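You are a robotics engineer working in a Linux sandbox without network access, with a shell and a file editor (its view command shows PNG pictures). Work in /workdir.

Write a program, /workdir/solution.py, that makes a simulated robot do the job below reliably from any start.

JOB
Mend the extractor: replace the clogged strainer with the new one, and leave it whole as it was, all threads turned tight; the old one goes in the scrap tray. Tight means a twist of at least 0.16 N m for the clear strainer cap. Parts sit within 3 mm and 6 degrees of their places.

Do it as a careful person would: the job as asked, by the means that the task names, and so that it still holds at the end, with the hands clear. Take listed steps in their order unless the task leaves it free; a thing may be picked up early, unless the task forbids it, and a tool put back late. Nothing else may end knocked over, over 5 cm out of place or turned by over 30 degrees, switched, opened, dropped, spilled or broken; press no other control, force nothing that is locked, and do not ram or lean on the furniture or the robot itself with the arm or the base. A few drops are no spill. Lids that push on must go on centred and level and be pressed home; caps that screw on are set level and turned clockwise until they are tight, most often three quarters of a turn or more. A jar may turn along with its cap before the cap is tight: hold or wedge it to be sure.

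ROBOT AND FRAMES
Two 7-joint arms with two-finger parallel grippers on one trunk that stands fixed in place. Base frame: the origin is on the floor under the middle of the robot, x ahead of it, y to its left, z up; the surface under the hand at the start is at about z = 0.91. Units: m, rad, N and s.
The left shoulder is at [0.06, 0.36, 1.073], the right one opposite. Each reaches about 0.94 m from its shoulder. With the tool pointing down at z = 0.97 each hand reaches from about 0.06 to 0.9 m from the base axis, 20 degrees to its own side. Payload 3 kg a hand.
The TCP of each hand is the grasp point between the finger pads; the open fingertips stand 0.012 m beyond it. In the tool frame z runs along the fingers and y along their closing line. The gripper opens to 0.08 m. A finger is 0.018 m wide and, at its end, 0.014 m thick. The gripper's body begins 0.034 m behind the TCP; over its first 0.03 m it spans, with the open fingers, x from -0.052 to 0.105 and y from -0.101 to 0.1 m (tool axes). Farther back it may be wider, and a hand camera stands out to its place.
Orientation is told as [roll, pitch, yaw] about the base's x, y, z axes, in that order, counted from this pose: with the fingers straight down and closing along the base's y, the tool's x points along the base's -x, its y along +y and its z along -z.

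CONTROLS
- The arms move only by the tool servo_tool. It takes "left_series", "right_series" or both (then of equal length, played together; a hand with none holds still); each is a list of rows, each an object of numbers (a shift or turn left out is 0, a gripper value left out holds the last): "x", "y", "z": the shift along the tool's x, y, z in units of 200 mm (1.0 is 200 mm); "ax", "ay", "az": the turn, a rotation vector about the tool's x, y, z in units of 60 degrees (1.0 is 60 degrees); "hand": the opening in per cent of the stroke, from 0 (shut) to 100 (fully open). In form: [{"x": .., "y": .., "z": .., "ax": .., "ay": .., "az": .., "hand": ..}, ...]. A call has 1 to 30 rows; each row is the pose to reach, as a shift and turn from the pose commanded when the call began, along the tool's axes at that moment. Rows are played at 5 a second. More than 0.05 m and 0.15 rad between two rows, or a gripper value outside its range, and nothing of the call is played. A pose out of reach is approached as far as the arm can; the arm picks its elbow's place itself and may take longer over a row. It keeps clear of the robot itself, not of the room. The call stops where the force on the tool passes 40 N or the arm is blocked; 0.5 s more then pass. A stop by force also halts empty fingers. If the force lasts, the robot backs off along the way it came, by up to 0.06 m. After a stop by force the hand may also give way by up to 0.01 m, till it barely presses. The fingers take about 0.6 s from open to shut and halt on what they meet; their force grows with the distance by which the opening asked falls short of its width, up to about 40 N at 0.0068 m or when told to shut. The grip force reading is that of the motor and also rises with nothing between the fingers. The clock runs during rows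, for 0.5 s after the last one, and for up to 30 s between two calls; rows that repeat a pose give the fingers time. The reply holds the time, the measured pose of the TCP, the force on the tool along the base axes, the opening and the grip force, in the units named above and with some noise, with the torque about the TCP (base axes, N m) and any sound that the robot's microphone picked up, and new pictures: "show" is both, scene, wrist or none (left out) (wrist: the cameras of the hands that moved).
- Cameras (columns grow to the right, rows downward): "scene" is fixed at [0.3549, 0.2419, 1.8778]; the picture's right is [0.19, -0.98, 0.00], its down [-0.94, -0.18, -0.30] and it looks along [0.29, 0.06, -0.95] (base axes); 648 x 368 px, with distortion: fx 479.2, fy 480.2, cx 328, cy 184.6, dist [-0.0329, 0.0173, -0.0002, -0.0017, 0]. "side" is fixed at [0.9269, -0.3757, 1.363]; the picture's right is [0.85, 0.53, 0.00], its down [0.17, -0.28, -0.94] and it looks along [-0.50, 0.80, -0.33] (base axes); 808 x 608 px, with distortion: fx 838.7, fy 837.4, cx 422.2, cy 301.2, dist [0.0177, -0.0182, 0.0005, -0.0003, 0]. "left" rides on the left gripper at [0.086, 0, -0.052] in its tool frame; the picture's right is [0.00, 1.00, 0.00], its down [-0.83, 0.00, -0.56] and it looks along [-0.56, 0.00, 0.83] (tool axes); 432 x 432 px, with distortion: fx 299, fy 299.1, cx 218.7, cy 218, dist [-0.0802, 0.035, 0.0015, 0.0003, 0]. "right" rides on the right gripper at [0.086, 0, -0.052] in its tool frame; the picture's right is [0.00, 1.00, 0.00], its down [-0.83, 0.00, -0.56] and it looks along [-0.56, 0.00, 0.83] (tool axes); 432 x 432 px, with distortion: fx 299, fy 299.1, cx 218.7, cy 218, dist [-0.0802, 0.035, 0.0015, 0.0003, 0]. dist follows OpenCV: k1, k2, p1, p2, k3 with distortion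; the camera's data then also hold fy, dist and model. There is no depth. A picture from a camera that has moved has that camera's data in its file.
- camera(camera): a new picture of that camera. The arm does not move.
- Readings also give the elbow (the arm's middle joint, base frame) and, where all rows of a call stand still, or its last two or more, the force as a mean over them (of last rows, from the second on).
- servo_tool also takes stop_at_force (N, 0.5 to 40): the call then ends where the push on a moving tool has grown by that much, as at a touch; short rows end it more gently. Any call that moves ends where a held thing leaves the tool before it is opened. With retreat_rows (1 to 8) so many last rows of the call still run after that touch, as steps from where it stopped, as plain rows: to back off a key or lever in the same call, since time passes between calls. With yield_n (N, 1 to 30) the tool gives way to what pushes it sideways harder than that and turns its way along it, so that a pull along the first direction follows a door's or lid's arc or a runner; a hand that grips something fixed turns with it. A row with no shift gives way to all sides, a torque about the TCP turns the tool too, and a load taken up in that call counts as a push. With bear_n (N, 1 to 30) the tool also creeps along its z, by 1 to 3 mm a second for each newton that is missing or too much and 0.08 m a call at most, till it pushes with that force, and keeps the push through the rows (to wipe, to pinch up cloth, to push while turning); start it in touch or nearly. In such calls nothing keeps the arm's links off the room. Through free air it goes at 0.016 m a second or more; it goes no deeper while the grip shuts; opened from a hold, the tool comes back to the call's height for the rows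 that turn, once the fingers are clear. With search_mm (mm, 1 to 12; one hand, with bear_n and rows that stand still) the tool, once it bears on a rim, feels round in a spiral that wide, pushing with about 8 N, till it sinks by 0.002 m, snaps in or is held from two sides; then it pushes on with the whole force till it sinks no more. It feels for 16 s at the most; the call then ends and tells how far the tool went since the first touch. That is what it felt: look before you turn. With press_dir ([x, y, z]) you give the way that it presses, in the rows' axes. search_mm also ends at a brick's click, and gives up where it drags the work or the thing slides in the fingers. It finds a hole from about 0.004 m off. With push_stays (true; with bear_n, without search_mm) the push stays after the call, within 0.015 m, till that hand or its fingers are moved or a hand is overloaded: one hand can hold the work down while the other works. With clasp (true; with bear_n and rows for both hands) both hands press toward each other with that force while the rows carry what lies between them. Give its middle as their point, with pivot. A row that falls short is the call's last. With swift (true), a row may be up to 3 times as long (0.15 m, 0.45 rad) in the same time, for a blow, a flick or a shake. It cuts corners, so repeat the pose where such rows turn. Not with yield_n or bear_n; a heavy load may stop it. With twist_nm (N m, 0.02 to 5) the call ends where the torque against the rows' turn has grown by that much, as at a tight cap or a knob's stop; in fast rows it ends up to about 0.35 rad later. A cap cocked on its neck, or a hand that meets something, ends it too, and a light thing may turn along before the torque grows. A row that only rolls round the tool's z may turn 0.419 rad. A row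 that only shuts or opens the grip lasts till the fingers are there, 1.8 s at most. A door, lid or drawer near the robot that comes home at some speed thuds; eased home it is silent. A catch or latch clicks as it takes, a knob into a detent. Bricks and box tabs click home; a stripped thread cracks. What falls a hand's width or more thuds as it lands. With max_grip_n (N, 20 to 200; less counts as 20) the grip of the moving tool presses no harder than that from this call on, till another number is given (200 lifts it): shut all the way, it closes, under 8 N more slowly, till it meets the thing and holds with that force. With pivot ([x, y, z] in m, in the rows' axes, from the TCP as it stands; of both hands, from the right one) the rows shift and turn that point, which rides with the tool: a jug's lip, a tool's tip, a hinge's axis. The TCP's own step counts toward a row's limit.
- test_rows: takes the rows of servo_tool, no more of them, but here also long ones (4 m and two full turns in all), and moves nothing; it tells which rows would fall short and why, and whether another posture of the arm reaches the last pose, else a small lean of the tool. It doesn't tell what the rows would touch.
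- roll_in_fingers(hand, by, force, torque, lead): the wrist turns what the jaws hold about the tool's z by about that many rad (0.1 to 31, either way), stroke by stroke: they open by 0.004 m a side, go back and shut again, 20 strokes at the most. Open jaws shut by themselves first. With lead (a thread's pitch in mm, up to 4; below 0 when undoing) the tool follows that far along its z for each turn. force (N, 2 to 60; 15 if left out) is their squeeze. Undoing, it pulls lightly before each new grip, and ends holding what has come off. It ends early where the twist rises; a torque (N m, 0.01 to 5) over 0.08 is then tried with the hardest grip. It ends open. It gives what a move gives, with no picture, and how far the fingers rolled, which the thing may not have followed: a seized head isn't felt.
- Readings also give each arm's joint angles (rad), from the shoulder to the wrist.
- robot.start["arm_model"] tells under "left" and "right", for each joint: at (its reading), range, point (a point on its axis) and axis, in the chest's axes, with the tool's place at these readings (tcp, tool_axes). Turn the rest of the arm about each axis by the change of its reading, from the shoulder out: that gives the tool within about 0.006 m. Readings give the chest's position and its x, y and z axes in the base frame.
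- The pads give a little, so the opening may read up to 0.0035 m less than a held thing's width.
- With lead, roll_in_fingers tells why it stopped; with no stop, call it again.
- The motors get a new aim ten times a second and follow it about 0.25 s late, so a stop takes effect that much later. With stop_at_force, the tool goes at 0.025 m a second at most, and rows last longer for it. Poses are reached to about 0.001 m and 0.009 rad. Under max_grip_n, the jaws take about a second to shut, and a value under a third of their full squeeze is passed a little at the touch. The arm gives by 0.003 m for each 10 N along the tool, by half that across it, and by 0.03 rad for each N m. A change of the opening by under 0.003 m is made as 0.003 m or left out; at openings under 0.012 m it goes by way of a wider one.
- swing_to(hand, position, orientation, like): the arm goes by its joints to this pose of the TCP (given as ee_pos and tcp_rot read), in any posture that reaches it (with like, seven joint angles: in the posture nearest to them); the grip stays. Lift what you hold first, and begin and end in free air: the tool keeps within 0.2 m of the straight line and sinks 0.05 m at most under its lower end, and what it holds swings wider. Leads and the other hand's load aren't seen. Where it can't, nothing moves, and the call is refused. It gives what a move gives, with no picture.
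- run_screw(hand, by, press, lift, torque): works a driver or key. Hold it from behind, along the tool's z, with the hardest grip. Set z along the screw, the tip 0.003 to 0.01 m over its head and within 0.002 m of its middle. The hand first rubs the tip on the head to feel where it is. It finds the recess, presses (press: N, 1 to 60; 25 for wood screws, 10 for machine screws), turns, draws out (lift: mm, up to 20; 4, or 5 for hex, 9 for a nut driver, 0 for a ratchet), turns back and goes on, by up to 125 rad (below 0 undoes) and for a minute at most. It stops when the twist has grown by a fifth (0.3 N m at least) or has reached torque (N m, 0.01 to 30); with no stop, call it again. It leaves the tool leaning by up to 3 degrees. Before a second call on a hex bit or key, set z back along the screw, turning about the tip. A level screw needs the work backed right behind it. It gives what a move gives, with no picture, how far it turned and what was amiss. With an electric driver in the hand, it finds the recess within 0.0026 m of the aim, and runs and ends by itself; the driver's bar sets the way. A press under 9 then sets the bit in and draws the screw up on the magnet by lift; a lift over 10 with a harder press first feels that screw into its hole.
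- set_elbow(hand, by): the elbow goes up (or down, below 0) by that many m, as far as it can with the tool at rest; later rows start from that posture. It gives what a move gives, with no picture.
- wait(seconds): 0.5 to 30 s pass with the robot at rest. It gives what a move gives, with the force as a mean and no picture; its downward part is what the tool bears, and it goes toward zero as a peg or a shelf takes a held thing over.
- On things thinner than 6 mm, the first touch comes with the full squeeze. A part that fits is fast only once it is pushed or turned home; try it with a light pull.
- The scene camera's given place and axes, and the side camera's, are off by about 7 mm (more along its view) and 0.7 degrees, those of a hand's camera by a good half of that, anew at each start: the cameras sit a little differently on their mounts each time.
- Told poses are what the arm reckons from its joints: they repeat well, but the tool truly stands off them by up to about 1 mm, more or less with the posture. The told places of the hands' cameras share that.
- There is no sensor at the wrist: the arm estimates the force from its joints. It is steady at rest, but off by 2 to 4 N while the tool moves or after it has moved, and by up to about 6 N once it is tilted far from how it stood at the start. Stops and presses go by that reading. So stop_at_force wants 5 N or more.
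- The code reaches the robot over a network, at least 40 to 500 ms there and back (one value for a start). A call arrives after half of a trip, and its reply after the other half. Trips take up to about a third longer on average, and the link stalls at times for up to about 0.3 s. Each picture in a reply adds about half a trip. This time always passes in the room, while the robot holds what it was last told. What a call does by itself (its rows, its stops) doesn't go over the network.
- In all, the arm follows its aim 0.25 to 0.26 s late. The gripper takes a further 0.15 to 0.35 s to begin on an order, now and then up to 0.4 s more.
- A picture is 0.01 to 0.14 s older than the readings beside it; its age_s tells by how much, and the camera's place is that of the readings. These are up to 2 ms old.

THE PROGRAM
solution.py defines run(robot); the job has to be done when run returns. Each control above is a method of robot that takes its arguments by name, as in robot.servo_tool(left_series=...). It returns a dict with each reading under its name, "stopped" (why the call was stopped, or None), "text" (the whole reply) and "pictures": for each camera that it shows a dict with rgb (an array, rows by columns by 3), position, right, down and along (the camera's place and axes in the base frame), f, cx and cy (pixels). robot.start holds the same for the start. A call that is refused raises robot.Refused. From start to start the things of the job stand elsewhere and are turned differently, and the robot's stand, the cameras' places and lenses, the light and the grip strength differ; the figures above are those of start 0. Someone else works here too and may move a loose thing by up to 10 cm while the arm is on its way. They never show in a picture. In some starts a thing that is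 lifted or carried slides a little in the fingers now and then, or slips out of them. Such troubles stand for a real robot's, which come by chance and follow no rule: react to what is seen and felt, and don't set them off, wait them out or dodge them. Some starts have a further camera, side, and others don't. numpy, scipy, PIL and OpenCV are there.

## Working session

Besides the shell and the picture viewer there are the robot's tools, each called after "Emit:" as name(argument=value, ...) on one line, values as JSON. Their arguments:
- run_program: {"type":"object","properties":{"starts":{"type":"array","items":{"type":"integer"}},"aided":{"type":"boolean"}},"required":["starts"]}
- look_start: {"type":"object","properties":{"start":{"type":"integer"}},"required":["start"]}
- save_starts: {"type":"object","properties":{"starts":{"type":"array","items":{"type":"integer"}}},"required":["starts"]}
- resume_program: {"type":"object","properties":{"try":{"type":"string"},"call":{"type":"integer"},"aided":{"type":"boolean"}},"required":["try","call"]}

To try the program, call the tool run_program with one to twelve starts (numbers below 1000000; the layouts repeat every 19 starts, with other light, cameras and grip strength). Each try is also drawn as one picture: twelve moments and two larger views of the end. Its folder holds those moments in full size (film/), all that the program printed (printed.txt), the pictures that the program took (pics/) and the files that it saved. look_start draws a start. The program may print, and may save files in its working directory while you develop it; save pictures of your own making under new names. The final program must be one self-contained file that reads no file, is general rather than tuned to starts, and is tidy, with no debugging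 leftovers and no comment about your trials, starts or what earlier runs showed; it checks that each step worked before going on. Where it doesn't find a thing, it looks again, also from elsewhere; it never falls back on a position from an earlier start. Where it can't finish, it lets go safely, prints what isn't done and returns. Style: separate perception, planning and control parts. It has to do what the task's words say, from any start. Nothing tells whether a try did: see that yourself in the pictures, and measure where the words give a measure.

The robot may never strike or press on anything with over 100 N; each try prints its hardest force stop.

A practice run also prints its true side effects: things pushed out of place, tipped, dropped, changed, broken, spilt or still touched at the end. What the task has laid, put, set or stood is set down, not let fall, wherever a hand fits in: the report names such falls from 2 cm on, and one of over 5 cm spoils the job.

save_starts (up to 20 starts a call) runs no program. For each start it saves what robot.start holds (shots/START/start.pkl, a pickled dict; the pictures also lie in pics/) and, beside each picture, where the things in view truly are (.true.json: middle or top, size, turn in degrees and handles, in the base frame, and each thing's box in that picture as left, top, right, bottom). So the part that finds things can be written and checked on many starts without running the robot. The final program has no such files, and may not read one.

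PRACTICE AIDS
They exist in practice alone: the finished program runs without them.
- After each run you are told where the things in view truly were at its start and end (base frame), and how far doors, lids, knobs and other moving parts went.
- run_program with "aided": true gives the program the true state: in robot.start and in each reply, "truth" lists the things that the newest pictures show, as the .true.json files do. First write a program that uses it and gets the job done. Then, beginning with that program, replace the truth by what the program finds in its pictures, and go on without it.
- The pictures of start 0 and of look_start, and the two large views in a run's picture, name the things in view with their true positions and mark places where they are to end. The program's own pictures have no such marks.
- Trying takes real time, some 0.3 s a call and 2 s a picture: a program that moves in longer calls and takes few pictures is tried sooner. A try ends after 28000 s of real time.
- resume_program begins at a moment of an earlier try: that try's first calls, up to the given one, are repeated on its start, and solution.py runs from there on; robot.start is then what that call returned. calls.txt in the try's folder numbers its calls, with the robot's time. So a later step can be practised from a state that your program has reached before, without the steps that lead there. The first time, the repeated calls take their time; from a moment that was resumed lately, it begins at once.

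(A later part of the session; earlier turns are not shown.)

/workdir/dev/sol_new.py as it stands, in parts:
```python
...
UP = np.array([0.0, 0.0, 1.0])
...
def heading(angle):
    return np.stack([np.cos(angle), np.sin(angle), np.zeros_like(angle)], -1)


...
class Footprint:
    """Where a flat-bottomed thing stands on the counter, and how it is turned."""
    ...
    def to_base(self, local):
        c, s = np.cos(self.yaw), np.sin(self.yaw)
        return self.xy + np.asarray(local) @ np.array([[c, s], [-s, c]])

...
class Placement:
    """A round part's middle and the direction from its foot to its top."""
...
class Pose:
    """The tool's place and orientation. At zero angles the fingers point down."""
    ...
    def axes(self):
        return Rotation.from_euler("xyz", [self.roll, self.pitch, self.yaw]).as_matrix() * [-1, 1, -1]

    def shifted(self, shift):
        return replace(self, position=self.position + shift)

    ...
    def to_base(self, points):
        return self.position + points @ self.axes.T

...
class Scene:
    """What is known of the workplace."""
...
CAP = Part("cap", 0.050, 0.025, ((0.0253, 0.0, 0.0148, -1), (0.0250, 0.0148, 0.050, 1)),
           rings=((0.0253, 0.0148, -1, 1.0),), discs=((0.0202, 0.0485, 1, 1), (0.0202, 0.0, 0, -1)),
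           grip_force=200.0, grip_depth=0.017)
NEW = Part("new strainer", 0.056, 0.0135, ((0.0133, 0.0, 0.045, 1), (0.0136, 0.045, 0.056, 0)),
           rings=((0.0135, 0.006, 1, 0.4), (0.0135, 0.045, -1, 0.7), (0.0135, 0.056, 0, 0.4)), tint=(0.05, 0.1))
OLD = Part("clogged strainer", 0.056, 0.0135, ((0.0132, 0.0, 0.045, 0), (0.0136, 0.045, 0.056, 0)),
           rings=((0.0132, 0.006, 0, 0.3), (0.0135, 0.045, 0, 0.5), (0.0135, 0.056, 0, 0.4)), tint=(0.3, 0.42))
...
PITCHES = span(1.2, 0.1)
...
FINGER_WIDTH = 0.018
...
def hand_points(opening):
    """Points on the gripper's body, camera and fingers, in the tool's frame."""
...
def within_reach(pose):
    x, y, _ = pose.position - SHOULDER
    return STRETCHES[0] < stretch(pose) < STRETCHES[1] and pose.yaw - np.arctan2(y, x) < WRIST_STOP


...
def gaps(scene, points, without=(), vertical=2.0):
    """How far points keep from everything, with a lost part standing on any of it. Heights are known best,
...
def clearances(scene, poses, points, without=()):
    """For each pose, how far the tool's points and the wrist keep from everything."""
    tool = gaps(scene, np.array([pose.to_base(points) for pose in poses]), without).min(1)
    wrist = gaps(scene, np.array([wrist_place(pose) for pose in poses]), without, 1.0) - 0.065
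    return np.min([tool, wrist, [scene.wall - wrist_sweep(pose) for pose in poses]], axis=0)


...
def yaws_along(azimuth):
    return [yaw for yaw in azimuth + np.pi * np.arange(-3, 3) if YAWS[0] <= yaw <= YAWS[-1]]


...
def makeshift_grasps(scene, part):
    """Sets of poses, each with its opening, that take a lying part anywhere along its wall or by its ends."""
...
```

Emit:
run_program(starts=[753,592,611,564,565,566,567,568])

```text
start 753: the program ran to its end; ended at 528 s after 235 calls; force stops 0; side effects: ex clogged was dropped, not set down; picture: runs/077_start753/film.png
truly, at the start (base frame, m): strainer middle [0.309, 0.481, 0.938], turned 180.0 degrees; clear strainer cap middle [0.43, 0.492, 1.02], turned -90.0 degrees; clogged strainer middle [0.43, 0.492, 1.013], turned -90.0 degrees; scrap top [0.311, 0.337, 0.914], turned -158.0 degrees; dirty beaker middle [0.58, 0.01, 0.946], turned -30.0 degrees; extractor middle [0.43, 0.535, 0.964], turned -90.0 degrees; scrap tray middle [0.311, 0.337, 0.922], turned -158.0 degrees; medium measuring cylinder middle [0.75, 0.28, 1.01], turned -90.0 degrees
truly, at the end (base frame, m): strainer middle [0.309, 0.481, 0.938], turned 180.0 degrees; clear strainer cap middle [0.607, 0.463, 0.935], turned -82.0 degrees; clogged strainer middle [0.441, 0.416, 0.924], turned 78.0 degrees; scrap top [0.31, 0.336, 0.914], turned -157.0 degrees; extractor middle [0.43, 0.535, 0.964], turned -90.0 degrees; scrap tray middle [0.31, 0.336, 0.922], turned -157.0 degrees; kitchen scale tare button middle [0.714, 0.465, 0.929], slid to -0.0 (shut 0.0, open 0.002); kitchen scale middle [0.8, 0.52, 0.919], turned -90.0 degrees; dirty beaker middle [0.58, 0.01, 0.946], turned -30.0 degrees
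truly, parts that move: kitchen scale tare button slides from 0 (shut) to 2 (open) mm: -0 at the start, -0 to -0 on the way, -0 at the end
PLAN {1: 0.15} None
Setback: forced drop.
Setback: the arm stopped: stopped in row 2 (left hand): the held thing left the tool; the commanded pose is now the measured one.
Setback: room had to be made round the clogged strainer.
Setback: the fingers can't get round the clogged strainer.
Setback: the fingers can't get round the clogged strainer.
Setback: the fingers can't get round the clogged strainer.
Not done: putting the clogged strainer in the tray; putting the new strainer in; screwing the cap on.
elbow-wall max -0.195 []

start 592: the program ran to its end; ended at 713 s after 338 calls; force stops 0; side effects: none; picture: runs/077_start592/film.png
truly, at the start (base frame, m): strainer middle [0.701, 0.129, 0.938], turned -168.0 degrees; clear strainer cap middle [0.78, 0.392, 1.02], turned -90.0 degrees; clogged strainer middle [0.78, 0.392, 1.013], turned -90.0 degrees; scrap top [0.772, 0.262, 0.914], turned 141.0 degrees
truly, at the end (base frame, m): strainer middle [0.78, 0.391, 1.013], turned 22.0 degrees; clear strainer cap middle [0.78, 0.392, 1.02], turned -40.0 degrees; clogged strainer middle [0.771, 0.261, 0.942], turned -86.0 degrees; scrap top [0.772, 0.262, 0.914], turned 141.0 degrees; extractor middle [0.78, 0.435, 0.964], turned -90.0 degrees; scrap tray middle [0.772, 0.262, 0.922], turned 141.0 degrees; medium measuring cylinder middle [1.1, 0.18, 1.01], turned -90.0 degrees; top wide drawer middle [0.822, 0.225, 0.752], slid to 0.0 (shut 0.0, open 0.42); kitchen scale middle [1.15, 0.42, 0.919], turned -90.0 degrees
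truly, parts that move: kitchen scale tare button slides from 0 (shut) to 2 (open) mm: -0 at the start, -0 to -0 on the way, -0 at the end; top wide drawer slides from 0 (shut) to 420 (open) mm: 0 at the start, 0 to 0 on the way, 0 at the end; middle wide drawer slides from 0 (shut) to 420 (open) mm: 0 at the start, 0 to 0 on the way, 0 at the end
PLAN {2: 0.4} None
Setback: forced drop.
Setback: the new strainer has to be taken anew.
The extractor is mended.
elbow-wall max -0.170 []

start 611: the program ran to its end; ended at 626 s after 297 calls; force stops 0; side effects: none; picture: runs/077_start611/film.png
truly, at the start (base frame, m): strainer middle [0.701, 0.129, 0.938], turned -168.0 degrees; clear strainer cap middle [0.78, 0.392, 1.02], turned -90.0 degrees; clogged strainer middle [0.78, 0.392, 1.013], turned -90.0 degrees; scrap top [0.772, 0.262, 0.914], turned 141.0 degrees; extractor middle [0.78, 0.435, 0.964], turned -90.0 degrees
truly, at the end (base frame, m): strainer middle [0.782, 0.392, 1.013], turned -168.0 degrees; clear strainer cap middle [0.781, 0.391, 1.02], turned 111.0 degrees; clogged strainer middle [0.771, 0.261, 0.942], turned 123.0 degrees; scrap top [0.772, 0.261, 0.914], turned 140.0 degrees; extractor middle [0.781, 0.434, 0.964], turned -90.0 degrees; scrap tray middle [0.772, 0.261, 0.922], turned 140.0 degrees; kitchen scale tare button middle [1.064, 0.365, 0.929], slid to -0.0 (shut 0.0, open 0.002); medium measuring cylinder middle [1.1, 0.18, 1.01], turned -90.0 degrees; top wide drawer middle [0.822, 0.225, 0.752], slid to 0.0 (shut 0.0, open 0.42); kitchen scale middle [1.15, 0.42, 0.919], turned -90.0 degrees
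truly, parts that move: kitchen scale tare button slides from 0 (shut) to 2 (open) mm: -0 at the start, -0 to -0 on the way, -0 at the end; top wide drawer slides from 0 (shut) to 420 (open) mm: 0 at the start, 0 to 0 on the way, 0 at the end; middle wide drawer slides from 0 (shut) to 420 (open) mm: 0 at the start, 0 to 0 on the way, 0 at the end
PLAN {1: 0.3} None
Setback: forced drop.
The extractor is mended.
elbow-wall max -0.165 []

start 564: the program ran to its end; ended at 869 s after 412 calls; force stops 0; side effects: none; picture: runs/077_start564/film.png
truly, at the start (base frame, m): strainer middle [0.606, 0.339, 0.938], turned 9.0 degrees; clear strainer cap middle [0.73, 0.392, 1.02], turned -90.0 degrees; clogged strainer middle [0.73, 0.392, 1.013], turned -90.0 degrees; scrap top [0.745, 0.255, 0.914], turned -90.0 degrees
truly, at the end (base frame, m): strainer middle [0.729, 0.39, 1.013], turned 89.0 degrees; clear strainer cap middle [0.73, 0.391, 1.02], turned -24.0 degrees; clogged strainer middle [0.747, 0.257, 0.942], turned -170.0 degrees; scrap top [0.746, 0.255, 0.914], turned -91.0 degrees; extractor middle [0.73, 0.434, 0.964], turned -90.0 degrees; scrap tray middle [0.746, 0.255, 0.922], turned -91.0 degrees; kitchen scale tare button middle [1.014, 0.365, 0.929], slid to -0.0 (shut 0.0, open 0.002); medium measuring cylinder middle [1.05, 0.18, 1.01], turned -90.0 degrees; top wide drawer middle [0.772, 0.225, 0.752], slid to 0.0 (shut 0.0, open 0.42); kitchen scale middle [1.1, 0.42, 0.919], turned -90.0 degrees
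truly, parts that move: kitchen scale tare button slides from 0 (shut) to 2 (open) mm: -0 at the start, -0 to -0 on the way, -0 at the end; top wide drawer slides from 0 (shut) to 420 (open) mm: 0 at the start, 0 to 0 on the way, 0 at the end; middle wide drawer slides from 0 (shut) to 420 (open) mm: 0 at the start, 0 to 0 on the way, 0 at the end
PLAN {2: 0.15} None
Setback: forced drop.
Setback: room had to be made round the new strainer.
Setback: room had to be made round the new strainer.
Setback: the new strainer has to be taken anew.
Setback: the new strainer has to be taken anew.
The extractor is mended.
elbow-wall max -0.171 []

start 565: the program ran to its end; ended at 1224 s after 521 calls; force stops 0; side effects: none; picture: runs/077_start565/film.png
truly, at the start (base frame, m): strainer middle [0.599, 0.389, 0.938], turned 163.0 degrees; clear strainer cap middle [0.73, 0.392, 1.02], turned -90.0 degrees; clogged strainer middle [0.73, 0.392, 1.013], turned -90.0 degrees; scrap top [0.676, 0.235, 0.914], turned 107.0 degrees; scrap tray middle [0.676, 0.235, 0.922], turned 107.0 degrees; extractor middle [0.73, 0.435, 0.964], turned -90.0 degrees
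truly, at the end (base frame, m): strainer middle [0.729, 0.391, 1.013], turned 68.0 degrees; clear strainer cap middle [0.73, 0.392, 1.02], turned -37.0 degrees; clogged strainer middle [0.672, 0.232, 0.942], turned -133.0 degrees; scrap top [0.675, 0.234, 0.914], turned 107.0 degrees; extractor middle [0.73, 0.435, 0.964], turned -90.0 degrees; scrap tray middle [0.675, 0.234, 0.922], turned 107.0 degrees; medium measuring cylinder middle [1.05, 0.18, 1.01], turned -90.0 degrees; top wide drawer middle [0.772, 0.225, 0.752], slid to 0.0 (shut 0.0, open 0.42); kitchen scale middle [1.1, 0.42, 0.919], turned -90.0 degrees
truly, parts that move: kitchen scale tare button slides from 0 (shut) to 2 (open) mm: -0 at the start, -0 to -0 on the way, -0 at the end; top wide drawer slides from 0 (shut) to 420 (open) mm: 0 at the start, 0 to 0 on the way, 0 at the end; middle wide drawer slides from 0 (shut) to 420 (open) mm: 0 at the start, 0 to 0 on the way, 0 at the end
PLAN {3: 0.1} None
Setback: the arm stopped: stopped in row 4 (left hand): the held thing left the tool; the commanded pose is now the measured one.
Setback: something is in the way at the new strainer.
Setback: the new strainer has to be taken anew.
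Setback: the arm stopped: stopped in row 18 (left hand): the held thing left the tool; the commanded pose is now the measured one.
Setback: room had to be made round the new strainer.
Setback: the new strainer has to be taken anew.
Setback: the new strainer has to be taken anew.
Setback: forced drop.
The extractor is mended.
elbow-wall max -0.174 []

start 566: the program ran to its end; ended at 789 s after 377 calls; force stops 0; side effects: none; picture: runs/077_start566/film.png
truly, at the start (base frame, m): strainer middle [0.615, 0.213, 0.938], turned 26.0 degrees; clear strainer cap middle [0.63, 0.392, 1.02], turned -90.0 degrees; clogged strainer middle [0.63, 0.392, 1.013], turned -90.0 degrees; scrap top [0.506, 0.198, 0.914], turned 84.0 degrees; scrap tray middle [0.506, 0.198, 0.922], turned 84.0 degrees; extractor middle [0.63, 0.435, 0.964], turned -90.0 degrees; dirty beaker middle [0.78, -0.09, 0.946], turned -30.0 degrees
truly, at the end (base frame, m): strainer middle [0.63, 0.392, 1.013], turned -88.0 degrees; clear strainer cap middle [0.63, 0.392, 1.02], turned -39.0 degrees; clogged strainer middle [0.503, 0.197, 0.942], turned -131.0 degrees; scrap top [0.506, 0.198, 0.914], turned 84.0 degrees; extractor middle [0.63, 0.435, 0.964], turned -90.0 degrees; scrap tray middle [0.506, 0.198, 0.922], turned 84.0 degrees; kitchen scale tare button middle [0.914, 0.365, 0.929], slid to -0.0 (shut 0.0, open 0.002); medium measuring cylinder middle [0.95, 0.18, 1.01], turned -90.0 degrees; top wide drawer middle [0.672, 0.225, 0.752], slid to 0.0 (shut 0.0, open 0.42); kitchen scale middle [1.0, 0.42, 0.919], turned -90.0 degrees
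truly, parts that move: kitchen scale tare button slides from 0 (shut) to 2 (open) mm: -0 at the start, -0 to -0 on the way, -0 at the end; middle wide drawer slides from 0 (shut) to 420 (open) mm: 0 at the start, 0 to 0 on the way, 0 at the end; top wide drawer slides from 0 (shut) to 420 (open) mm: 0 at the start, 0 to 0 on the way, 0 at the end
PLAN {2: 0.65} None
Setback: forced drop.
Setback: the new strainer has to be taken anew.
Setback: the new strainer has to be taken anew.
The extractor is mended.
elbow-wall max -0.168 []

start 567: the program ran to its end; ended at 787 s after 378 calls; force stops 0; side effects: none; picture: runs/077_start567/film.png
truly, at the start (base frame, m): strainer middle [0.611, 0.323, 0.938], turned 108.0 degrees; clear strainer cap middle [0.73, 0.392, 1.02], turned -90.0 degrees; clogged strainer middle [0.73, 0.392, 1.013], turned -90.0 degrees; scrap top [0.716, 0.255, 0.914], turned 116.0 degrees; extractor middle [0.73, 0.435, 0.964], turned -90.0 degrees; scrap tray middle [0.716, 0.255, 0.922], turned 116.0 degrees
truly, at the end (base frame, m): strainer middle [0.732, 0.392, 1.013], turned 86.0 degrees; clear strainer cap middle [0.731, 0.392, 1.02], turned 135.0 degrees; clogged strainer middle [0.717, 0.254, 0.942], turned -90.0 degrees; extractor middle [0.731, 0.435, 0.964], turned -90.0 degrees; scrap tray middle [0.716, 0.255, 0.922], turned 116.0 degrees; kitchen scale tare button middle [1.014, 0.365, 0.929], slid to -0.0 (shut 0.0, open 0.002); medium measuring cylinder middle [1.05, 0.18, 1.01], turned -90.0 degrees; top wide drawer middle [0.772, 0.225, 0.752], slid to 0.0 (shut 0.0, open 0.42); kitchen scale middle [1.1, 0.42, 0.919], turned -90.0 degrees
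truly, parts that move: kitchen scale tare button slides from 0 (shut) to 2 (open) mm: -0 at the start, -0 to -0 on the way, -0 at the end; top wide drawer slides from 0 (shut) to 420 (open) mm: 0 at the start, 0 to 0 on the way, 0 at the end; middle wide drawer slides from 0 (shut) to 420 (open) mm: 0 at the start, 0 to 0 on the way, 0 at the end
PLAN {3: 0.3} None
Setback: forced drop.
Setback: room had to be made round the cap.
Setback: the cap has to be taken anew.
The extractor is mended.
elbow-wall max -0.170 []

start 568: the program ran to its end; ended at 962 s after 418 calls; force stops 0; side effects: none; picture: runs/077_start568/film.png
truly, at the start (base frame, m): strainer middle [0.612, 0.441, 0.938], turned -13.0 degrees; clear strainer cap middle [0.73, 0.392, 1.02], turned -90.0 degrees; clogged strainer middle [0.73, 0.392, 1.013], turned -90.0 degrees; scrap top [0.601, 0.272, 0.914], turned -174.0 degrees
truly, at the end (base frame, m): strainer middle [0.732, 0.392, 1.013], turned 121.0 degrees; clear strainer cap middle [0.731, 0.391, 1.02], turned -39.0 degrees; clogged strainer middle [0.598, 0.272, 0.942], turned -135.0 degrees; scrap top [0.601, 0.272, 0.914], turned -174.0 degrees; extractor middle [0.731, 0.434, 0.964], turned -90.0 degrees; scrap tray middle [0.601, 0.272, 0.922], turned -174.0 degrees; medium measuring cylinder middle [1.05, 0.18, 1.01], turned -90.0 degrees; top wide drawer middle [0.771, 0.225, 0.752], slid to 0.0 (shut 0.0, open 0.42); kitchen scale middle [1.1, 0.42, 0.919], turned -90.0 degrees
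truly, parts that move: kitchen scale tare button slides from 0 (shut) to 2 (open) mm: -0 at the start, -0 to -0 on the way, -0 at the end; top wide drawer slides from 0 (shut) to 420 (open) mm: 0 at the start, 0 to 0 on the way, 0 at the end; middle wide drawer slides from 0 (shut) to 420 (open) mm: 0 at the start, 0 to 0 on the way, 0 at the end
PLAN {1: 0.4} None
Setback: forced drop.
Setback: the arm stopped: stopped in row 2 (left hand): the held thing left the tool; the commanded pose is now the measured one.
Setback: the new strainer has to be taken anew.
Setback: the new strainer has to be taken anew.
The extractor is mended.
elbow-wall max -0.168 []
```

```bash
cd /workdir; grep -nE "FORCED|stop |SETBACK|search_part|first_reached|grip |release|swing|strain |lift|shift" runs/077_start753/log.txt | cut -c1-230 | tail -50; grep -hE "  swing|leant" runs/077_*/log.txt | cut -c1-200
```

```text
74: 379.1 search_part cap -> [1: S(0.78 [0.4719 0.3722 0.9346] tilt 0 az 107)]  (16s)
75: 379.1 first_reached  -> None | P([0.4689 0.3419 1.0485] y1.50 p0.00) w 0.0800 F [ 0.4  0.1 -0.8] Tz 0.24  (0s)
76: 379.1 first_reached  -> None | P([0.4689 0.3419 1.0485] y1.50 p0.00) w 0.0800 F [ 0.4  0.1 -0.8] Tz 0.24  (0s)
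77: 379.1 first_reached  -> None | P([0.4689 0.3419 1.0485] y1.50 p0.00) w 0.0800 F [ 0.4  0.1 -0.8] Tz 0.24  (0s)
78: 379.1 first_reached  -> None | P([0.4689 0.3419 1.0485] y1.50 p0.00) w 0.0800 F [ 0.4  0.1 -0.8] Tz 0.24  (0s)
79: 379.1 first_reached  -> None | P([0.4689 0.3419 1.0485] y1.50 p0.00) w 0.0800 F [ 0.4  0.1 -0.8] Tz 0.24  (0s)
80: 379.1 first_reached  -> None | P([0.4689 0.3419 1.0485] y1.50 p0.00) w 0.0800 F [ 0.4  0.1 -0.8] Tz 0.24  (0s)
81: 379.1 first_reached  -> None | P([0.4689 0.3419 1.0485] y1.50 p0.00) w 0.0800 F [ 0.4  0.1 -0.8] Tz 0.24  (0s)
82: 379.1 first_reached  -> None | P([0.4689 0.3419 1.0485] y1.50 p0.00) w 0.0800 F [ 0.4  0.1 -0.8] Tz 0.24  (0s)
83: 379.1 first_reached  -> None | P([0.4689 0.3419 1.0485] y1.50 p0.00) w 0.0800 F [ 0.4  0.1 -0.8] Tz 0.24  (0s)
84: 379.1 first_reached  -> None | P([0.4689 0.3419 1.0485] y1.50 p0.00) w 0.0800 F [ 0.4  0.1 -0.8] Tz 0.24  (0s)
85: 379.1 first_reached  -> P([0.4719 0.3722 0.9426] y1.50 p0.00) | P([0.4689 0.3419 1.0485] y1.50 p0.00) w 0.0800 F [ 0.4  0.1 -0.8] Tz 0.24  (5s)
89: 409.8 grip cap -> None | P([0.4721 0.3726 0.9421] y1.50 p0.00) w 0.0500 F [ 1.4 -1.2  0.2] Tz 0.34 hold 0.0006 0.0073 -0.001 foot 0.0000 (3s)
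90: 414.1 lift  -> None | P([0.4719 0.3722 0.9759] y1.50 p0.00) w 0.0500 F [ 2.2  0.3 -3. ] Tz 0.21 hold 0.0006 0.0073 -0.001 foot 0.0338 (4s)
93: 414.1 first_reached  -> P([0.6061 0.4647 0.9421] y0.60 p-0.00) | P([0.4719 0.3722 0.9759] y1.50 p0.00) w 0.0500 F [ 2.2  0.3 -3. ] Tz 0.21 hold 0.0006 0.0073 -0.001 foot 0.0338 (1s)
96: 432.6   stop stopped in row 20 (left hand): the force on the tool changed by as much as was asked; the commanded pose now lies on the row's line, as far along as the tool got [] P([0.6059 0.465  0.9416] y0.60 p0.00) [-0.2  0.1
99: 436.4 release  -> None | P([0.6057 0.4647 0.9966] y0.60 p0.00) w 0.0739 F [ 1.7 -0.9 -1.5] Tz 0.18  (3s)
102: 439.4 first_reached  -> None | P([0.6058 0.4648 0.9964] y0.60 p0.00) w 0.0739 F [ 1.7 -0.8 -1.7] Tz 0.18  (0s)
103: 439.4 first_reached  -> None | P([0.6058 0.4648 0.9964] y0.60 p0.00) w 0.0739 F [ 1.7 -0.8 -1.7] Tz 0.18  (0s)
104: 439.4 first_reached  -> None | P([0.6058 0.4648 0.9964] y0.60 p0.00) w 0.0739 F [ 1.7 -0.8 -1.7] Tz 0.18  (0s)
105: 439.4 first_reached  -> None | P([0.6058 0.4648 0.9964] y0.60 p0.00) w 0.0739 F [ 1.7 -0.8 -1.7] Tz 0.18  (0s)
106: 439.4 first_reached  -> None | P([0.6058 0.4648 0.9964] y0.60 p0.00) w 0.0739 F [ 1.7 -0.8 -1.7] Tz 0.18  (0s)
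107: 439.4 first_reached  -> None | P([0.6058 0.4648 0.9964] y0.60 p0.00) w 0.0739 F [ 1.7 -0.8 -1.7] Tz 0.18  (0s)
108: 439.4 first_reached  -> None | P([0.6058 0.4648 0.9964] y0.60 p0.00) w 0.0739 F [ 1.7 -0.8 -1.7] Tz 0.18  (0s)
109: 439.4 first_reached  -> None | P([0.6058 0.4648 0.9964] y0.60 p0.00) w 0.0739 F [ 1.7 -0.8 -1.7] Tz 0.18  (0s)
110: 439.4 first_reached  -> None | P([0.6058 0.4648 0.9964] y0.60 p0.00) w 0.0739 F [ 1.7 -0.8 -1.7] Tz 0.18  (0s)
111: 439.4 first_reached  -> None | P([0.6058 0.4648 0.9964] y0.60 p0.00) w 0.0739 F [ 1.7 -0.8 -1.7] Tz 0.18  (0s)
115: 468.0 search_part clogged strainer -> [2: S(0.57 [0.4405 0.4161 0.9239] tilt 90 az 168) S(0.53 [0.4403 0.4161 0.9238] tilt 90 az -12)]  (27s)
116: 468.0 first_reached  -> None | P([0.4388 0.3907 1.0363] y1.49 p0.00) w 0.0800 F [ 0.  -2.4  0.1] Tz 0.29  (0s)
117: 468.0 first_reached  -> None | P([0.4388 0.3907 1.0363] y1.49 p0.00) w 0.0800 F [ 0.  -2.4  0.1] Tz 0.29  (0s)
118: 468.0 first_reached  -> None | P([0.4388 0.3907 1.0363] y1.49 p0.00) w 0.0800 F [ 0.  -2.4  0.1] Tz 0.29  (0s)
119: 468.0 first_reached  -> None | P([0.4388 0.3907 1.0363] y1.49 p0.00) w 0.0800 F [ 0.  -2.4  0.1] Tz 0.29  (0s)
120: 468.0 first_reached  -> None | P([0.4388 0.3907 1.0363] y1.49 p0.00) w 0.0800 F [ 0.  -2.4  0.1] Tz 0.29  (0s)
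121: 468.0 first_reached  -> None | P([0.4388 0.3907 1.0363] y1.49 p0.00) w 0.0800 F [ 0.  -2.4  0.1] Tz 0.29  (0s)
122: 468.0 first_reached  -> None | P([0.4388 0.3907 1.0363] y1.49 p0.00) w 0.0800 F [ 0.  -2.4  0.1] Tz 0.29  (0s)
123: 468.0 first_reached  -> None | P([0.4388 0.3907 1.0363] y1.49 p0.00) w 0.0800 F [ 0.  -2.4  0.1] Tz 0.29  (0s)
124: 468.0 first_reached  -> None | P([0.4388 0.3907 1.0363] y1.49 p0.00) w 0.0800 F [ 0.  -2.4  0.1] Tz 0.29  (0s)
125: 468.0 first_reached  -> None | P([0.4388 0.3907 1.0363] y1.49 p0.00) w 0.0800 F [ 0.  -2.4  0.1] Tz 0.29  (0s)
129: 494.5   swing 3 [ 0.32 -0.93 -0.18] -> [-0.41 -0.95  0.22] wanted [-0.45 -0.95  0.25] P([0.2816 0.3622 1.2303] y0.00 p0.20) off 0.0002 None
130: 513.7 search_part clogged strainer -> [2: S(0.57 [0.4406 0.4163 0.9234] tilt 90 az 168) S(0.54 [0.4403 0.4164 0.9233] tilt 90 az -12)]  (11s)
131: 513.7 first_reached  -> None | P([0.4383 0.3903 1.0364] y1.50 p-0.00) w 0.0800 F [ 0.8 -1.3 -1.1] Tz 0.20  (0s)
132: 513.7 first_reached  -> None | P([0.4383 0.3903 1.0364] y1.50 p-0.00) w 0.0800 F [ 0.8 -1.3 -1.1] Tz 0.20  (0s)
133: 513.7 first_reached  -> None | P([0.4383 0.3903 1.0364] y1.50 p-0.00) w 0.0800 F [ 0.8 -1.3 -1.1] Tz 0.20  (0s)
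134: 513.7 first_reached  -> None | P([0.4383 0.3903 1.0364] y1.50 p-0.00) w 0.0800 F [ 0.8 -1.3 -1.1] Tz 0.20  (0s)
135: 513.7 first_reached  -> None | P([0.4383 0.3903 1.0364] y1.50 p-0.00) w 0.0800 F [ 0.8 -1.3 -1.1] Tz 0.20  (0s)
136: 513.7 first_reached  -> None | P([0.4383 0.3903 1.0364] y1.50 p-0.00) w 0.0800 F [ 0.8 -1.3 -1.1] Tz 0.20  (0s)
137: 513.7 first_reached  -> None | P([0.4383 0.3903 1.0364] y1.50 p-0.00) w 0.0800 F [ 0.8 -1.3 -1.1] Tz 0.20  (0s)
138: 513.7 first_reached  -> None | P([0.4383 0.3903 1.0364] y1.50 p-0.00) w 0.0800 F [ 0.8 -1.3 -1.1] Tz 0.20  (0s)
139: 513.7 first_reached  -> None | P([0.4383 0.3903 1.0364] y1.50 p-0.00) w 0.0800 F [ 0.8 -1.3 -1.1] Tz 0.20  (0s)
140: 513.7 first_reached  -> None | P([0.4383 0.3903 1.0364] y1.50 p-0.00) w 0.0800 F [ 0.8 -1.3 -1.1] Tz 0.20  (0s)
 399.1   swing 3 [-0.65  0.09  0.68] -> [-0.06  0.07  0.12] wanted [0.04 0.07 0.03] P([0.6503 0.3203 1.0077] y-3.21 p0.60) off 0.0003 None
 512.0   swing 3 [-0.43 -0.1   0.54] -> [ 0.26 -0.09 -0.14] wanted [ 0.32 -0.09 -0.2 ] P([0.5626 0.3001 1.0373] y0.30 p-0.00) off 0.0003 None
 520.9   swing 1 [-0.09  0.1   0.04] -> [ 0.08  0.1  -0.14] wanted [ 0.14  0.11 -0.21] P([0.6482 0.3902 1.105 ] y-0.00 p0.00) off 0.0001 None
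 261.9   swing 2 [-0.01 -0.91 -0.  ] -> [-0.54 -0.97  0.29] wanted [-0.52 -0.97  0.28] P([0.2811 0.3628 1.2301] y-0.00 p0.20) off 0.0001 None
 494.5   swing 3 [ 0.32 -0.93 -0.18] -> [-0.41 -0.95  0.22] wanted [-0.45 -0.95  0.25] P([0.2816 0.3622 1.2303] y0.00 p0.20) off 0.0002 None
```

View /workdir/runs/077_start753/film.png

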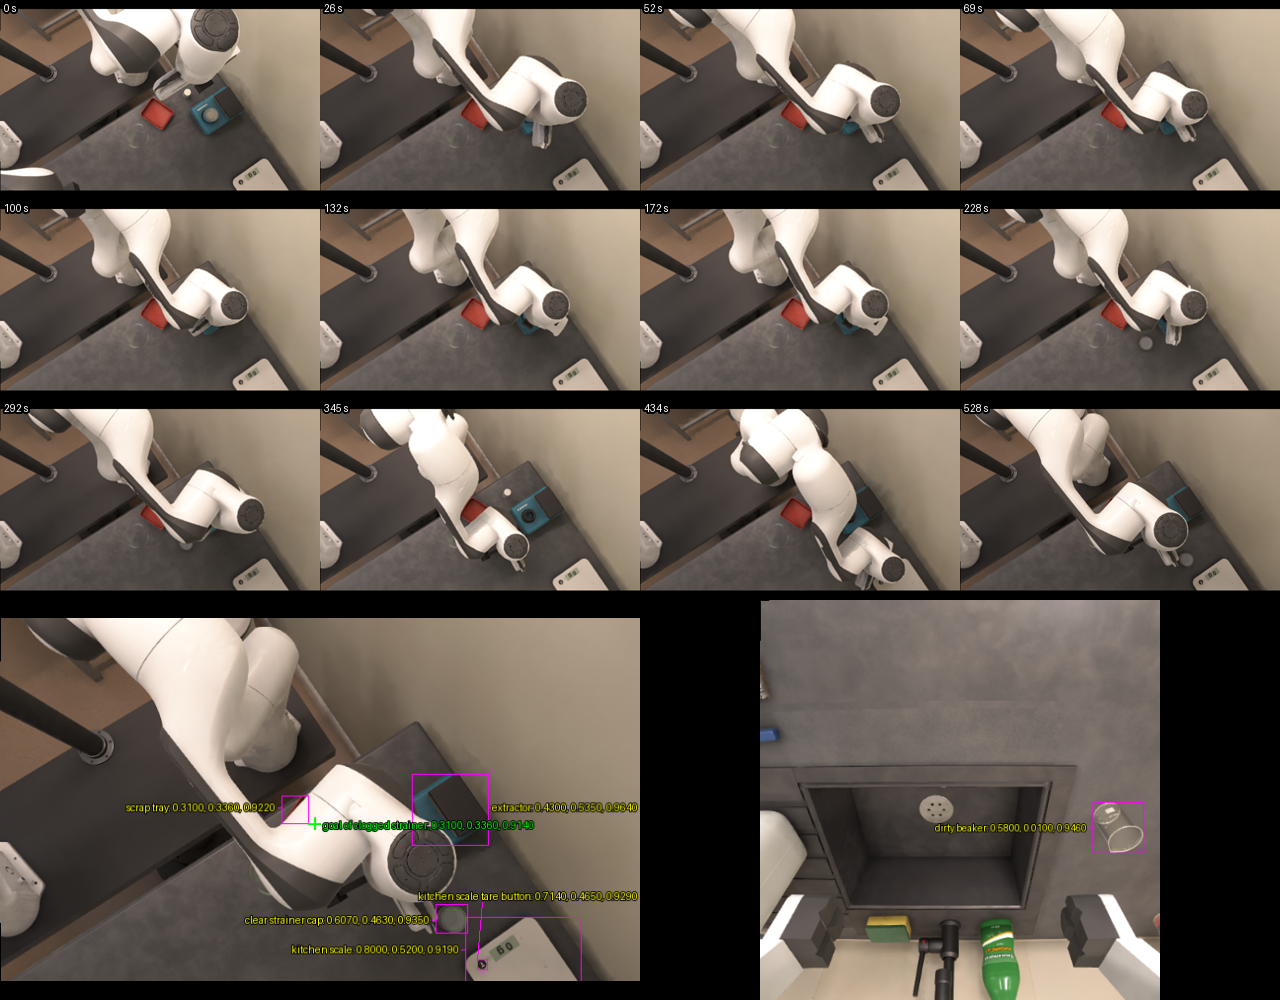

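```bash
cd /workdir && grep -nE "FORCED|stop |SETBACK|search_part|grip |release|swing|lift|shift|fit_near|fit_held" runs/077_start753/log.txt | cut -c1-200 | sed -n 14,48p; grep -n "^OLD\|^NEW\|^CAP" src/*.py; cat > dev/t_753.py <<'E'
import pickle,sys,numpy as np
sys.path.insert(0,'/workdir/dev')
from sol_new import *
np.set_printoptions(precision=4,suppress=True,linewidth=200)
sc=Scene(); sc.extractor=Footprint(np.array([.43,.492]),1.57); sc.wall=.66; sc.tray=Footprint(np.array([.31,.336]),np.radians(-157))
sc.parts={NEW:Placement(np.array([.309,.481,.938]),UP),CAP:Placement(np.array([.607,.463,.935]),UP),OLD:Placement(np.array([.4405,.4161,.9235]),heading(np.radians(168)))}
pl=sc.parts[OLD]
for skew in (0,.3,-.3):
  for yaw in yaws_along(pl.azimuth+np.pi/2+skew):
    poses=[Pose(pl.centre+(OLD.radius-.008)*UP,yaw,p) for p in PITCHES]
    op=(OLD.height+FINGER_WIDTH*np.sin(abs(skew)))/np.cos(skew)+.01
    r=clearances(sc,poses,hand_points(op),[OLD]); k=r.argmax()
    print(skew,'%.2f'%yaw,'op %.3f'%op,'best room %.4f pitch %.1f'%(r[k],PITCHES[k]),within_reach(poses[k]),within_reach(poses[k].shifted(.08*UP)))
print([len(p) for p,o in makeshift_grasps(sc,OLD)])
E
python3 dev/t_753.py
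```

```text
37: 221.0 fit_near clogged strainer -> S(0.64 [0.4291 0.4912 1.0128] tilt 1 az 89)  (0s)
38: 230.9 fit_near clogged strainer -> S(0.57 [0.4303 0.4926 1.0126] tilt 1 az 90)  (0s)
39: 235.6 grip clogged strainer -> None | P([0.4288 0.4912 1.0296] y0.90 p0.00) w 0.0269 F [0.8 0.4 1.6] Tz 0.33 hold -0.0002 0.0168 -0.013 foot 0.0750 (3s)
40: 239.8 lift  -> None | P([0.4285 0.4914 1.0635] y0.90 p0.00) w 0.0269 F [ 0.5 -0.4 -3.4] Tz 0.01 hold -0.0002 0.0168 -0.013 foot 0.1089 (4s)
43: 245.2   stop None ['heard: thud'] P([0.4099 0.4671 1.0866] y0.80 p0.01) [ 0.6  1.3 -1.8]
44: 245.2 FORCED DROP clogged strainer 0.15 P([0.4099 0.4671 1.0866] y0.80 p0.01)
48: 261.9   swing 2 [-0.01 -0.91 -0.  ] -> [-0.54 -0.97  0.29] wanted [-0.52 -0.97  0.28] P([0.2811 0.3628 1.2301] y-0.00 p0.20) off 0.0001 None
49: 277.3 search_part clogged strainer -> [0: ]  (10s)
50: 277.3 search_part clogged strainer -> [0: ]  (3s)
52: 294.9 search_part clogged strainer -> [2: S(0.66 [0.4403 0.4172 0.9232] tilt 90 az -13) S(0.63 [0.4401 0.414  0.9232] tilt 90 az 159)]  (5s)
53: 315.5 search_part clogged strainer -> [1: S(0.54 [0.4406 0.4161 0.9238] tilt 90 az 167)]  (12s)
65: 330.4 fit_near cap -> S(0.83 [0.4712 0.3679 0.9341] tilt 0 az -49)  (0s)
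66: 332.9 fit_near cap -> S(0.82 [0.4712 0.3676 0.9346] tilt 0 az -107)  (0s)
67: 342.6 fit_near cap -> S(0.81 [0.4712 0.3679 0.9348] tilt 0 az -135)  (0s)
68: 346.7 grip cap -> None | P([0.4704 0.3671 0.9418] y1.50 p0.00) w 0.0496 F [ 0.8  0.7 -0.6] Tz 0.27 hold -0.0005 0.0072 0.000 foot -0.0001 (3s)
69: 350.9   stop stopped in row 2 (left hand): the held thing left the tool; the commanded pose is now the measured one [] P([0.4701 0.3673 0.9762] y1.50 p0.00) [ 0.4  0.5 -1.8]
70: 350.9 lift SETBACK the arm stopped: stopped in row 2 (left hand): the held thing left the tool; the commanded pose is now the measured one
74: 379.1 search_part cap -> [1: S(0.78 [0.4719 0.3722 0.9346] tilt 0 az 107)]  (16s)
86: 392.7 fit_near cap -> S(0.85 [0.4717 0.3721 0.9345] tilt 0 az 106)  (0s)
87: 395.1 fit_near cap -> S(0.84 [0.4718 0.372  0.9348] tilt 0 az 110)  (0s)
88: 405.1 fit_near cap -> S(0.79 [0.472  0.372  0.9349] tilt 0 az 108)  (0s)
89: 409.8 grip cap -> None | P([0.4721 0.3726 0.9421] y1.50 p0.00) w 0.0500 F [ 1.4 -1.2  0.2] Tz 0.34 hold 0.0006 0.0073 -0.001 foot 0.0000 (3s)
90: 414.1 lift  -> None | P([0.4719 0.3722 0.9759] y1.50 p0.00) w 0.0500 F [ 2.2  0.3 -3. ] Tz 0.21 hold 0.0006 0.0073 -0.001 foot 0.0338 (4s)
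94: 424.1 fit_held cap -> S(0.59 [0.6075 0.4638 0.9693] tilt 1 az 33)  (1s)
96: 432.6   stop stopped in row 20 (left hand): the force on the tool changed by as much as was asked; the commanded pose now lies on the row's line, as far along as the tool got [] P([0.6059 0.465  0
98: 434.4 fit_near cap -> S(0.80 [0.6064 0.4642 0.9351] tilt 0 az -24)  (0s)
99: 436.4 release  -> None | P([0.6057 0.4647 0.9966] y0.60 p0.00) w 0.0739 F [ 1.7 -0.9 -1.5] Tz 0.18  (3s)
100: 436.4 fit_near cap -> S(0.87 [0.6066 0.4642 0.9348] tilt 0 az 162)  (0s)
115: 468.0 search_part clogged strainer -> [2: S(0.57 [0.4405 0.4161 0.9239] tilt 90 az 168) S(0.53 [0.4403 0.4161 0.9238] tilt 90 az -12)]  (27s)
129: 494.5   swing 3 [ 0.32 -0.93 -0.18] -> [-0.41 -0.95  0.22] wanted [-0.45 -0.95  0.25] P([0.2816 0.3622 1.2303] y0.00 p0.20) off 0.0002 None
130: 513.7 search_part clogged strainer -> [2: S(0.57 [0.4406 0.4163 0.9234] tilt 90 az 168) S(0.54 [0.4403 0.4164 0.9233] tilt 90 az -12)]  (11s)
src/p0_head.py:18:CAP_SEAT = 0.085             # the rim of the tight cap
src/p2_outline.py:24:CAP = Part("cap", 0.050, 0.025, ((0.0253, 0.0, 0.0148, -1), (0.0250, 0.0148, 0.050, 1)),
src/p2_outline.py:27:NEW = Part("new strainer", 0.056, 0.0135, ((0.0133, 0.0, 0.045, 1), (0.0136, 0.045, 0.056, 0)),
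src/p2_outline.py:29:OLD = Part("clogged strainer", 0.056, 0.0135, ((0.0132, 0.0, 0.045, 0), (0.0136, 0.045, 0.056, 0)),
0 -1.78 op 0.066 best room -0.0003 pitch 0.6 True True
0 1.36 op 0.066 best room -0.0014 pitch -0.5 True True
0.3 -1.48 op 0.074 best room -0.0003 pitch 0.6 True True
0.3 1.66 op 0.074 best room -0.0014 pitch -0.5 True True
-0.3 -2.08 op 0.074 best room -0.0040 pitch 0.8 True True
-0.3 1.06 op 0.074 best room -0.0127 pitch -0.5 True True
[0, 0, 0, 0, 0, 0, 0, 0]
```

```bash
cd /workdir && cat dev/t_cover.py; cat src/p2_outline.py | sed -n 1,45p; cat > dev/t_753b.py <<'E'
exec(open('/workdir/dev/t_753.py').read().split('for skew in')[0])
for yaw in (-1.78,-1.48,1.36):
  for up,back in ((.0055,0),(.0055,.006),(.0115,0),(0,.011),(.009,.006)):
    poses=[Pose(pl.centre+up*UP,yaw,p) for p in PITCHES]; poses=[p.shifted(-back*p.axes[:,2]) for p in poses]
    pts=hand_points(.066); r=clearances(sc,poses,pts,[OLD]); k=r.argmax()
    g=gaps(sc,poses[k].to_base(pts),[OLD])
    print(yaw,up,back,'best room %.4f pitch %.1f'%(r[k],PITCHES[k]),'limit',pts[g.argmin()],'%.4f'%g.min(),poses[k].to_base(pts)[g.argmin()])
E
python3 dev/t_753b.py
```

```text
import glob,time,json,sys
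for f in sorted(glob.glob('/workdir/src/p[0-8]*.py')): exec(compile(open(f).read(),f,'exec'))
for f in sys.argv[1:]: exec(open(f).read())
np.set_printoptions(precision=3,suppress=True,linewidth=200)
def layout(s):
    T={}
    for f in glob.glob(f'/workdir/shots/{s}/pics/*.true.json'):
        for it in json.load(open(f))['things']: T[it['name']]=it
    if not all(k in T for k in ('clear strainer cap','scrap','strainer')): return None
    n=np.array(T['clear strainer cap']['centre'][:2]); t=T['scrap']
    sc=Scene(.91,n[1]+.168,Footprint(n,np.pi/2),Footprint(np.array(t['top'][:2]),np.radians(t['yaw'])))
    xy=lattice(np.arange(n[0]-.2,n[0]+.22,.004),np.arange(n[1]-.45,n[1]+.158,.004)); sc.bare=(xy,np.minimum(xy[:,0]-n[0]+.2,n[1]+.158-xy[:,1]))
    return sc,np.array(T['strainer']['centre'])
L=[l for l in map(layout,range(19)) if l]
rng=np.random.default_rng(0); res=[]
for i in range(400):
    sc,new=L[i%len(L)]; sc=replace(sc,parts={}); part=(CAP,NEW)[i%2]; n=sc.extractor.xy
    sc.parts={OLD:Placement(at_height(sc.tray.xy,.942),UP)}
    if part is NEW: sc.parts[CAP]=Placement(at_height(free_spots(replace(sc,parts={NEW:Placement(new,UP)}),CAP)[0],.935),UP)
    else: sc.parts[NEW]=sc.on_neck(NEW,DECK)
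    while True:
        xy=n+rng.normal(size=2)*[.1,.09]+[-.04,-.03]; ax=heading(np.array(rng.uniform(0,6.28))) if rng.random()<.8 else UP*rng.choice([1,-1])
        p=Placement(at_height(xy,sc.level(xy)+part.rest_height(np.arccos(ax[2]))),ax)
        if xy[0]<n[0]-.195 or xy[0]>n[0]+.2 or xy[1]>n[1]+.13 or sc.level(xy)>.92: continue
        b=unit(np.cross(ax,[.001,0,1])); c=np.cross(ax,b)
        pts=np.array([p.centre+h*part.height*ax+part.radius*(np.cos(a)*b+np.sin(a)*c) for h in (-.5,-.25,0,.25,.5) for a in np.arange(16)*np.pi/8])
        if gaps(sc,pts+[0,0,.0005]).min()>0: break
    sc.parts[part]=p
    side=any(grasps(sc,part,part.width+pl) for pl in OPENING_PLAY)
    end=not side and abs(ax[2])<.5 and any(end_grasps(sc,part,part.height+pl) for pl in OPENING_PLAY)
    res.append((i%2,abs(ax[2])<.5,sc.in_tray(xy),side,end,*(xy-n),p.azimuth,n[0]))
R=np.array(res,float); np.save('/workdir/dev/cover.npy',R)
for k,nm in enumerate(('cap','new')):
    for ly in (1,0):
        for tr in (0,1):
            m=(R[:,0]==k)&(R[:,1]==ly)&(R[:,2]==tr)
            if m.sum(): print(nm,'lying' if ly else 'standing','tray' if tr else 'counter',m.sum(),'side %.2f end %.2f none %.2f'%(R[m,3].mean(),R[m,4].mean(),1-R[m,3].mean()-R[m,4].mean()))
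im=np.full((800,900,3),255,np.uint8); P=lambda x,y:(int(450+x*2000),int(330-y*2000))
cv2.rectangle(im,P(-.06,-.042),P(.06,.128),(150,120,0),2)
for r in R:
    col=(0,160,0) if r[3] else (255,0,0) if r[4] else (0,0,255); d=.012*np.array([np.cos(r[7]),np.sin(r[7])])*r[1]
    cv2.line(im,P(*(r[5:7]-d)),P(*(r[5:7]+d)),col,5 if r[0]==0 else 2)
cv2.imwrite('/workdir/v/a.png',im)
@dataclass(frozen=True)
class Part:
    """A round part. Heights count from its foot. A tone tells whether an edge is brighter (+1) or darker (-1)
    on its inner or lower side, or may look either way (0)."""
    name: str
    height: float
    radius: float
    sections: tuple          # radius, from height, to height, tone
    rings: tuple = ()        # radius, height, tone, weight: lines round the wall
    discs: tuple = ()        # radius, height, tone, side: inner circles, seen from above (+1) or below (-1)
    grip_force: float = 25.0
    grip_depth: float = 0.011        # of the TCP under its end
    tint: tuple = None       # of its head: log of red over green and of green over blue

    @property
    def width(self):
        return 2 * self.radius

    def rest_height(self, tilt):
        """Of its middle over a level support."""
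        return self.height / 2 * np.abs(np.cos(tilt)) + self.radius * np.abs(np.sin(tilt))


CAP = Part("cap", 0.050, 0.025, ((0.0253, 0.0, 0.0148, -1), (0.0250, 0.0148, 0.050, 1)),
           rings=((0.0253, 0.0148, -1, 1.0),), discs=((0.0202, 0.0485, 1, 1), (0.0202, 0.0, 0, -1)),
           grip_force=200.0, grip_depth=0.017)
NEW = Part("new strainer", 0.056, 0.0135, ((0.0133, 0.0, 0.045, 1), (0.0136, 0.045, 0.056, 0)),
           rings=((0.0135, 0.006, 1, 0.4), (0.0135, 0.045, -1, 0.7), (0.0135, 0.056, 0, 0.4)), tint=(0.05, 0.1))
OLD = Part("clogged strainer", 0.056, 0.0135, ((0.0132, 0.0, 0.045, 0), (0.0136, 0.045, 0.056, 0)),
           rings=((0.0132, 0.006, 0, 0.3), (0.0135, 0.045, 0, 0.5), (0.0135, 0.056, 0, 0.4)), tint=(0.3, 0.42))
FLANGE = Part("flange", 0.010, 0.027, ((0.0269, 0.0, 0.010, -1),))
CLOSED = Part("flange with cap", 0.060, 0.027,
              ((0.0269, 0.0, 0.0100, -1), (0.0253, 0.0100, 0.0248, -1), (0.0250, 0.0248, 0.060, 1)),
              rings=((0.0253, 0.0248, -1, 1.0),), discs=((0.0202, 0.0585, 1, 1),))
COARSE, FINE = 8, 24         # points on each line or arc of an outline


def outline(part, centres, axes, eye, n):
    """Points on the edges of a part as seen from `eye`, for many poses at once.

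    Gives points, their tangents, the side that counts as outside, weights and the inside's tone."""
    axis = axes[:, None]
    foot = centres[:, None] - axis * part.height / 2
    eye_height = ((eye - foot) * axis).sum(-1, keepdims=True)
    sideways = eye - foot - eye_height * axis + 1e-7
-1.78 0.0055 0 best room -0.0003 pitch 0.6 limit [ 0.0924 -0.025  -0.036 ] -0.0003 [0.4277 0.476  1.0109]
-1.78 0.0055 0.006 best room 0.0092 pitch 0.6 limit [ 0.0777 -0.025  -0.036 ] 0.0092 [0.4244 0.4608 1.0076]
-1.78 0.0115 0 best room 0.0095 pitch 0.7 limit [-0.033  -0.1022 -0.034 ] 0.0095 [0.3307 0.3912 0.9397]
-1.78 0 0.011 best room 0.0069 pitch 0.6 limit [ 0.0924 -0.025  -0.036 ] 0.0069 [0.4264 0.4699 1.0144]
-1.78 0.009 0.006 best room 0.0137 pitch 0.7 limit [ 0.009 -0.047  0.012] 0.0137 [0.3968 0.4364 0.9337]
-1.48 0.0055 0 best room -0.0003 pitch 0.6 limit [ 0.0924  0.     -0.036 ] -0.0003 [0.4354 0.4718 1.0109]
-1.48 0.0055 0.006 best room 0.0098 pitch 0.6 limit [ 0.0924  0.     -0.036 ] 0.0098 [0.4357 0.4684 1.0158]
-1.48 0.0115 0 best room 0.0103 pitch 0.6 limit [ 0.0777  0.     -0.036 ] 0.0103 [0.4365 0.4597 1.0086]
-1.48 0 0.011 best room 0.0082 pitch 0.6 limit [ 0.0924  0.     -0.036 ] 0.0082 [0.436  0.4656 1.0144]
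-1.48 0.009 0.006 best room 0.0137 pitch 0.7 limit [-0.033  -0.0876 -0.034 ] 0.0137 [0.3579 0.3574 0.9418]
1.36 0.0055 0 best room -0.0014 pitch -0.5 limit [ 0.107 -0.025 -0.036] -0.0014 [0.4417 0.3022 0.9093]
1.36 0.0055 0.006 best room 0.0091 pitch -0.5 limit [-0.033  0.073 -0.034] 0.0091 [0.3712 0.4409 0.9799]
1.36 0.0115 0 best room 0.0063 pitch -0.5 limit [-0.033  0.073 -0.034] 0.0063 [0.3718 0.4438 0.9807]
1.36 0 0.011 best room 0.0069 pitch -0.5 limit [ 0.107 -0.025 -0.036] 0.0069 [0.4406 0.297  0.9134]
1.36 0.009 0.006 best room 0.0091 pitch -0.5 limit [-0.033  0.073 -0.034] 0.0091 [0.3712 0.4409 0.9834]
```

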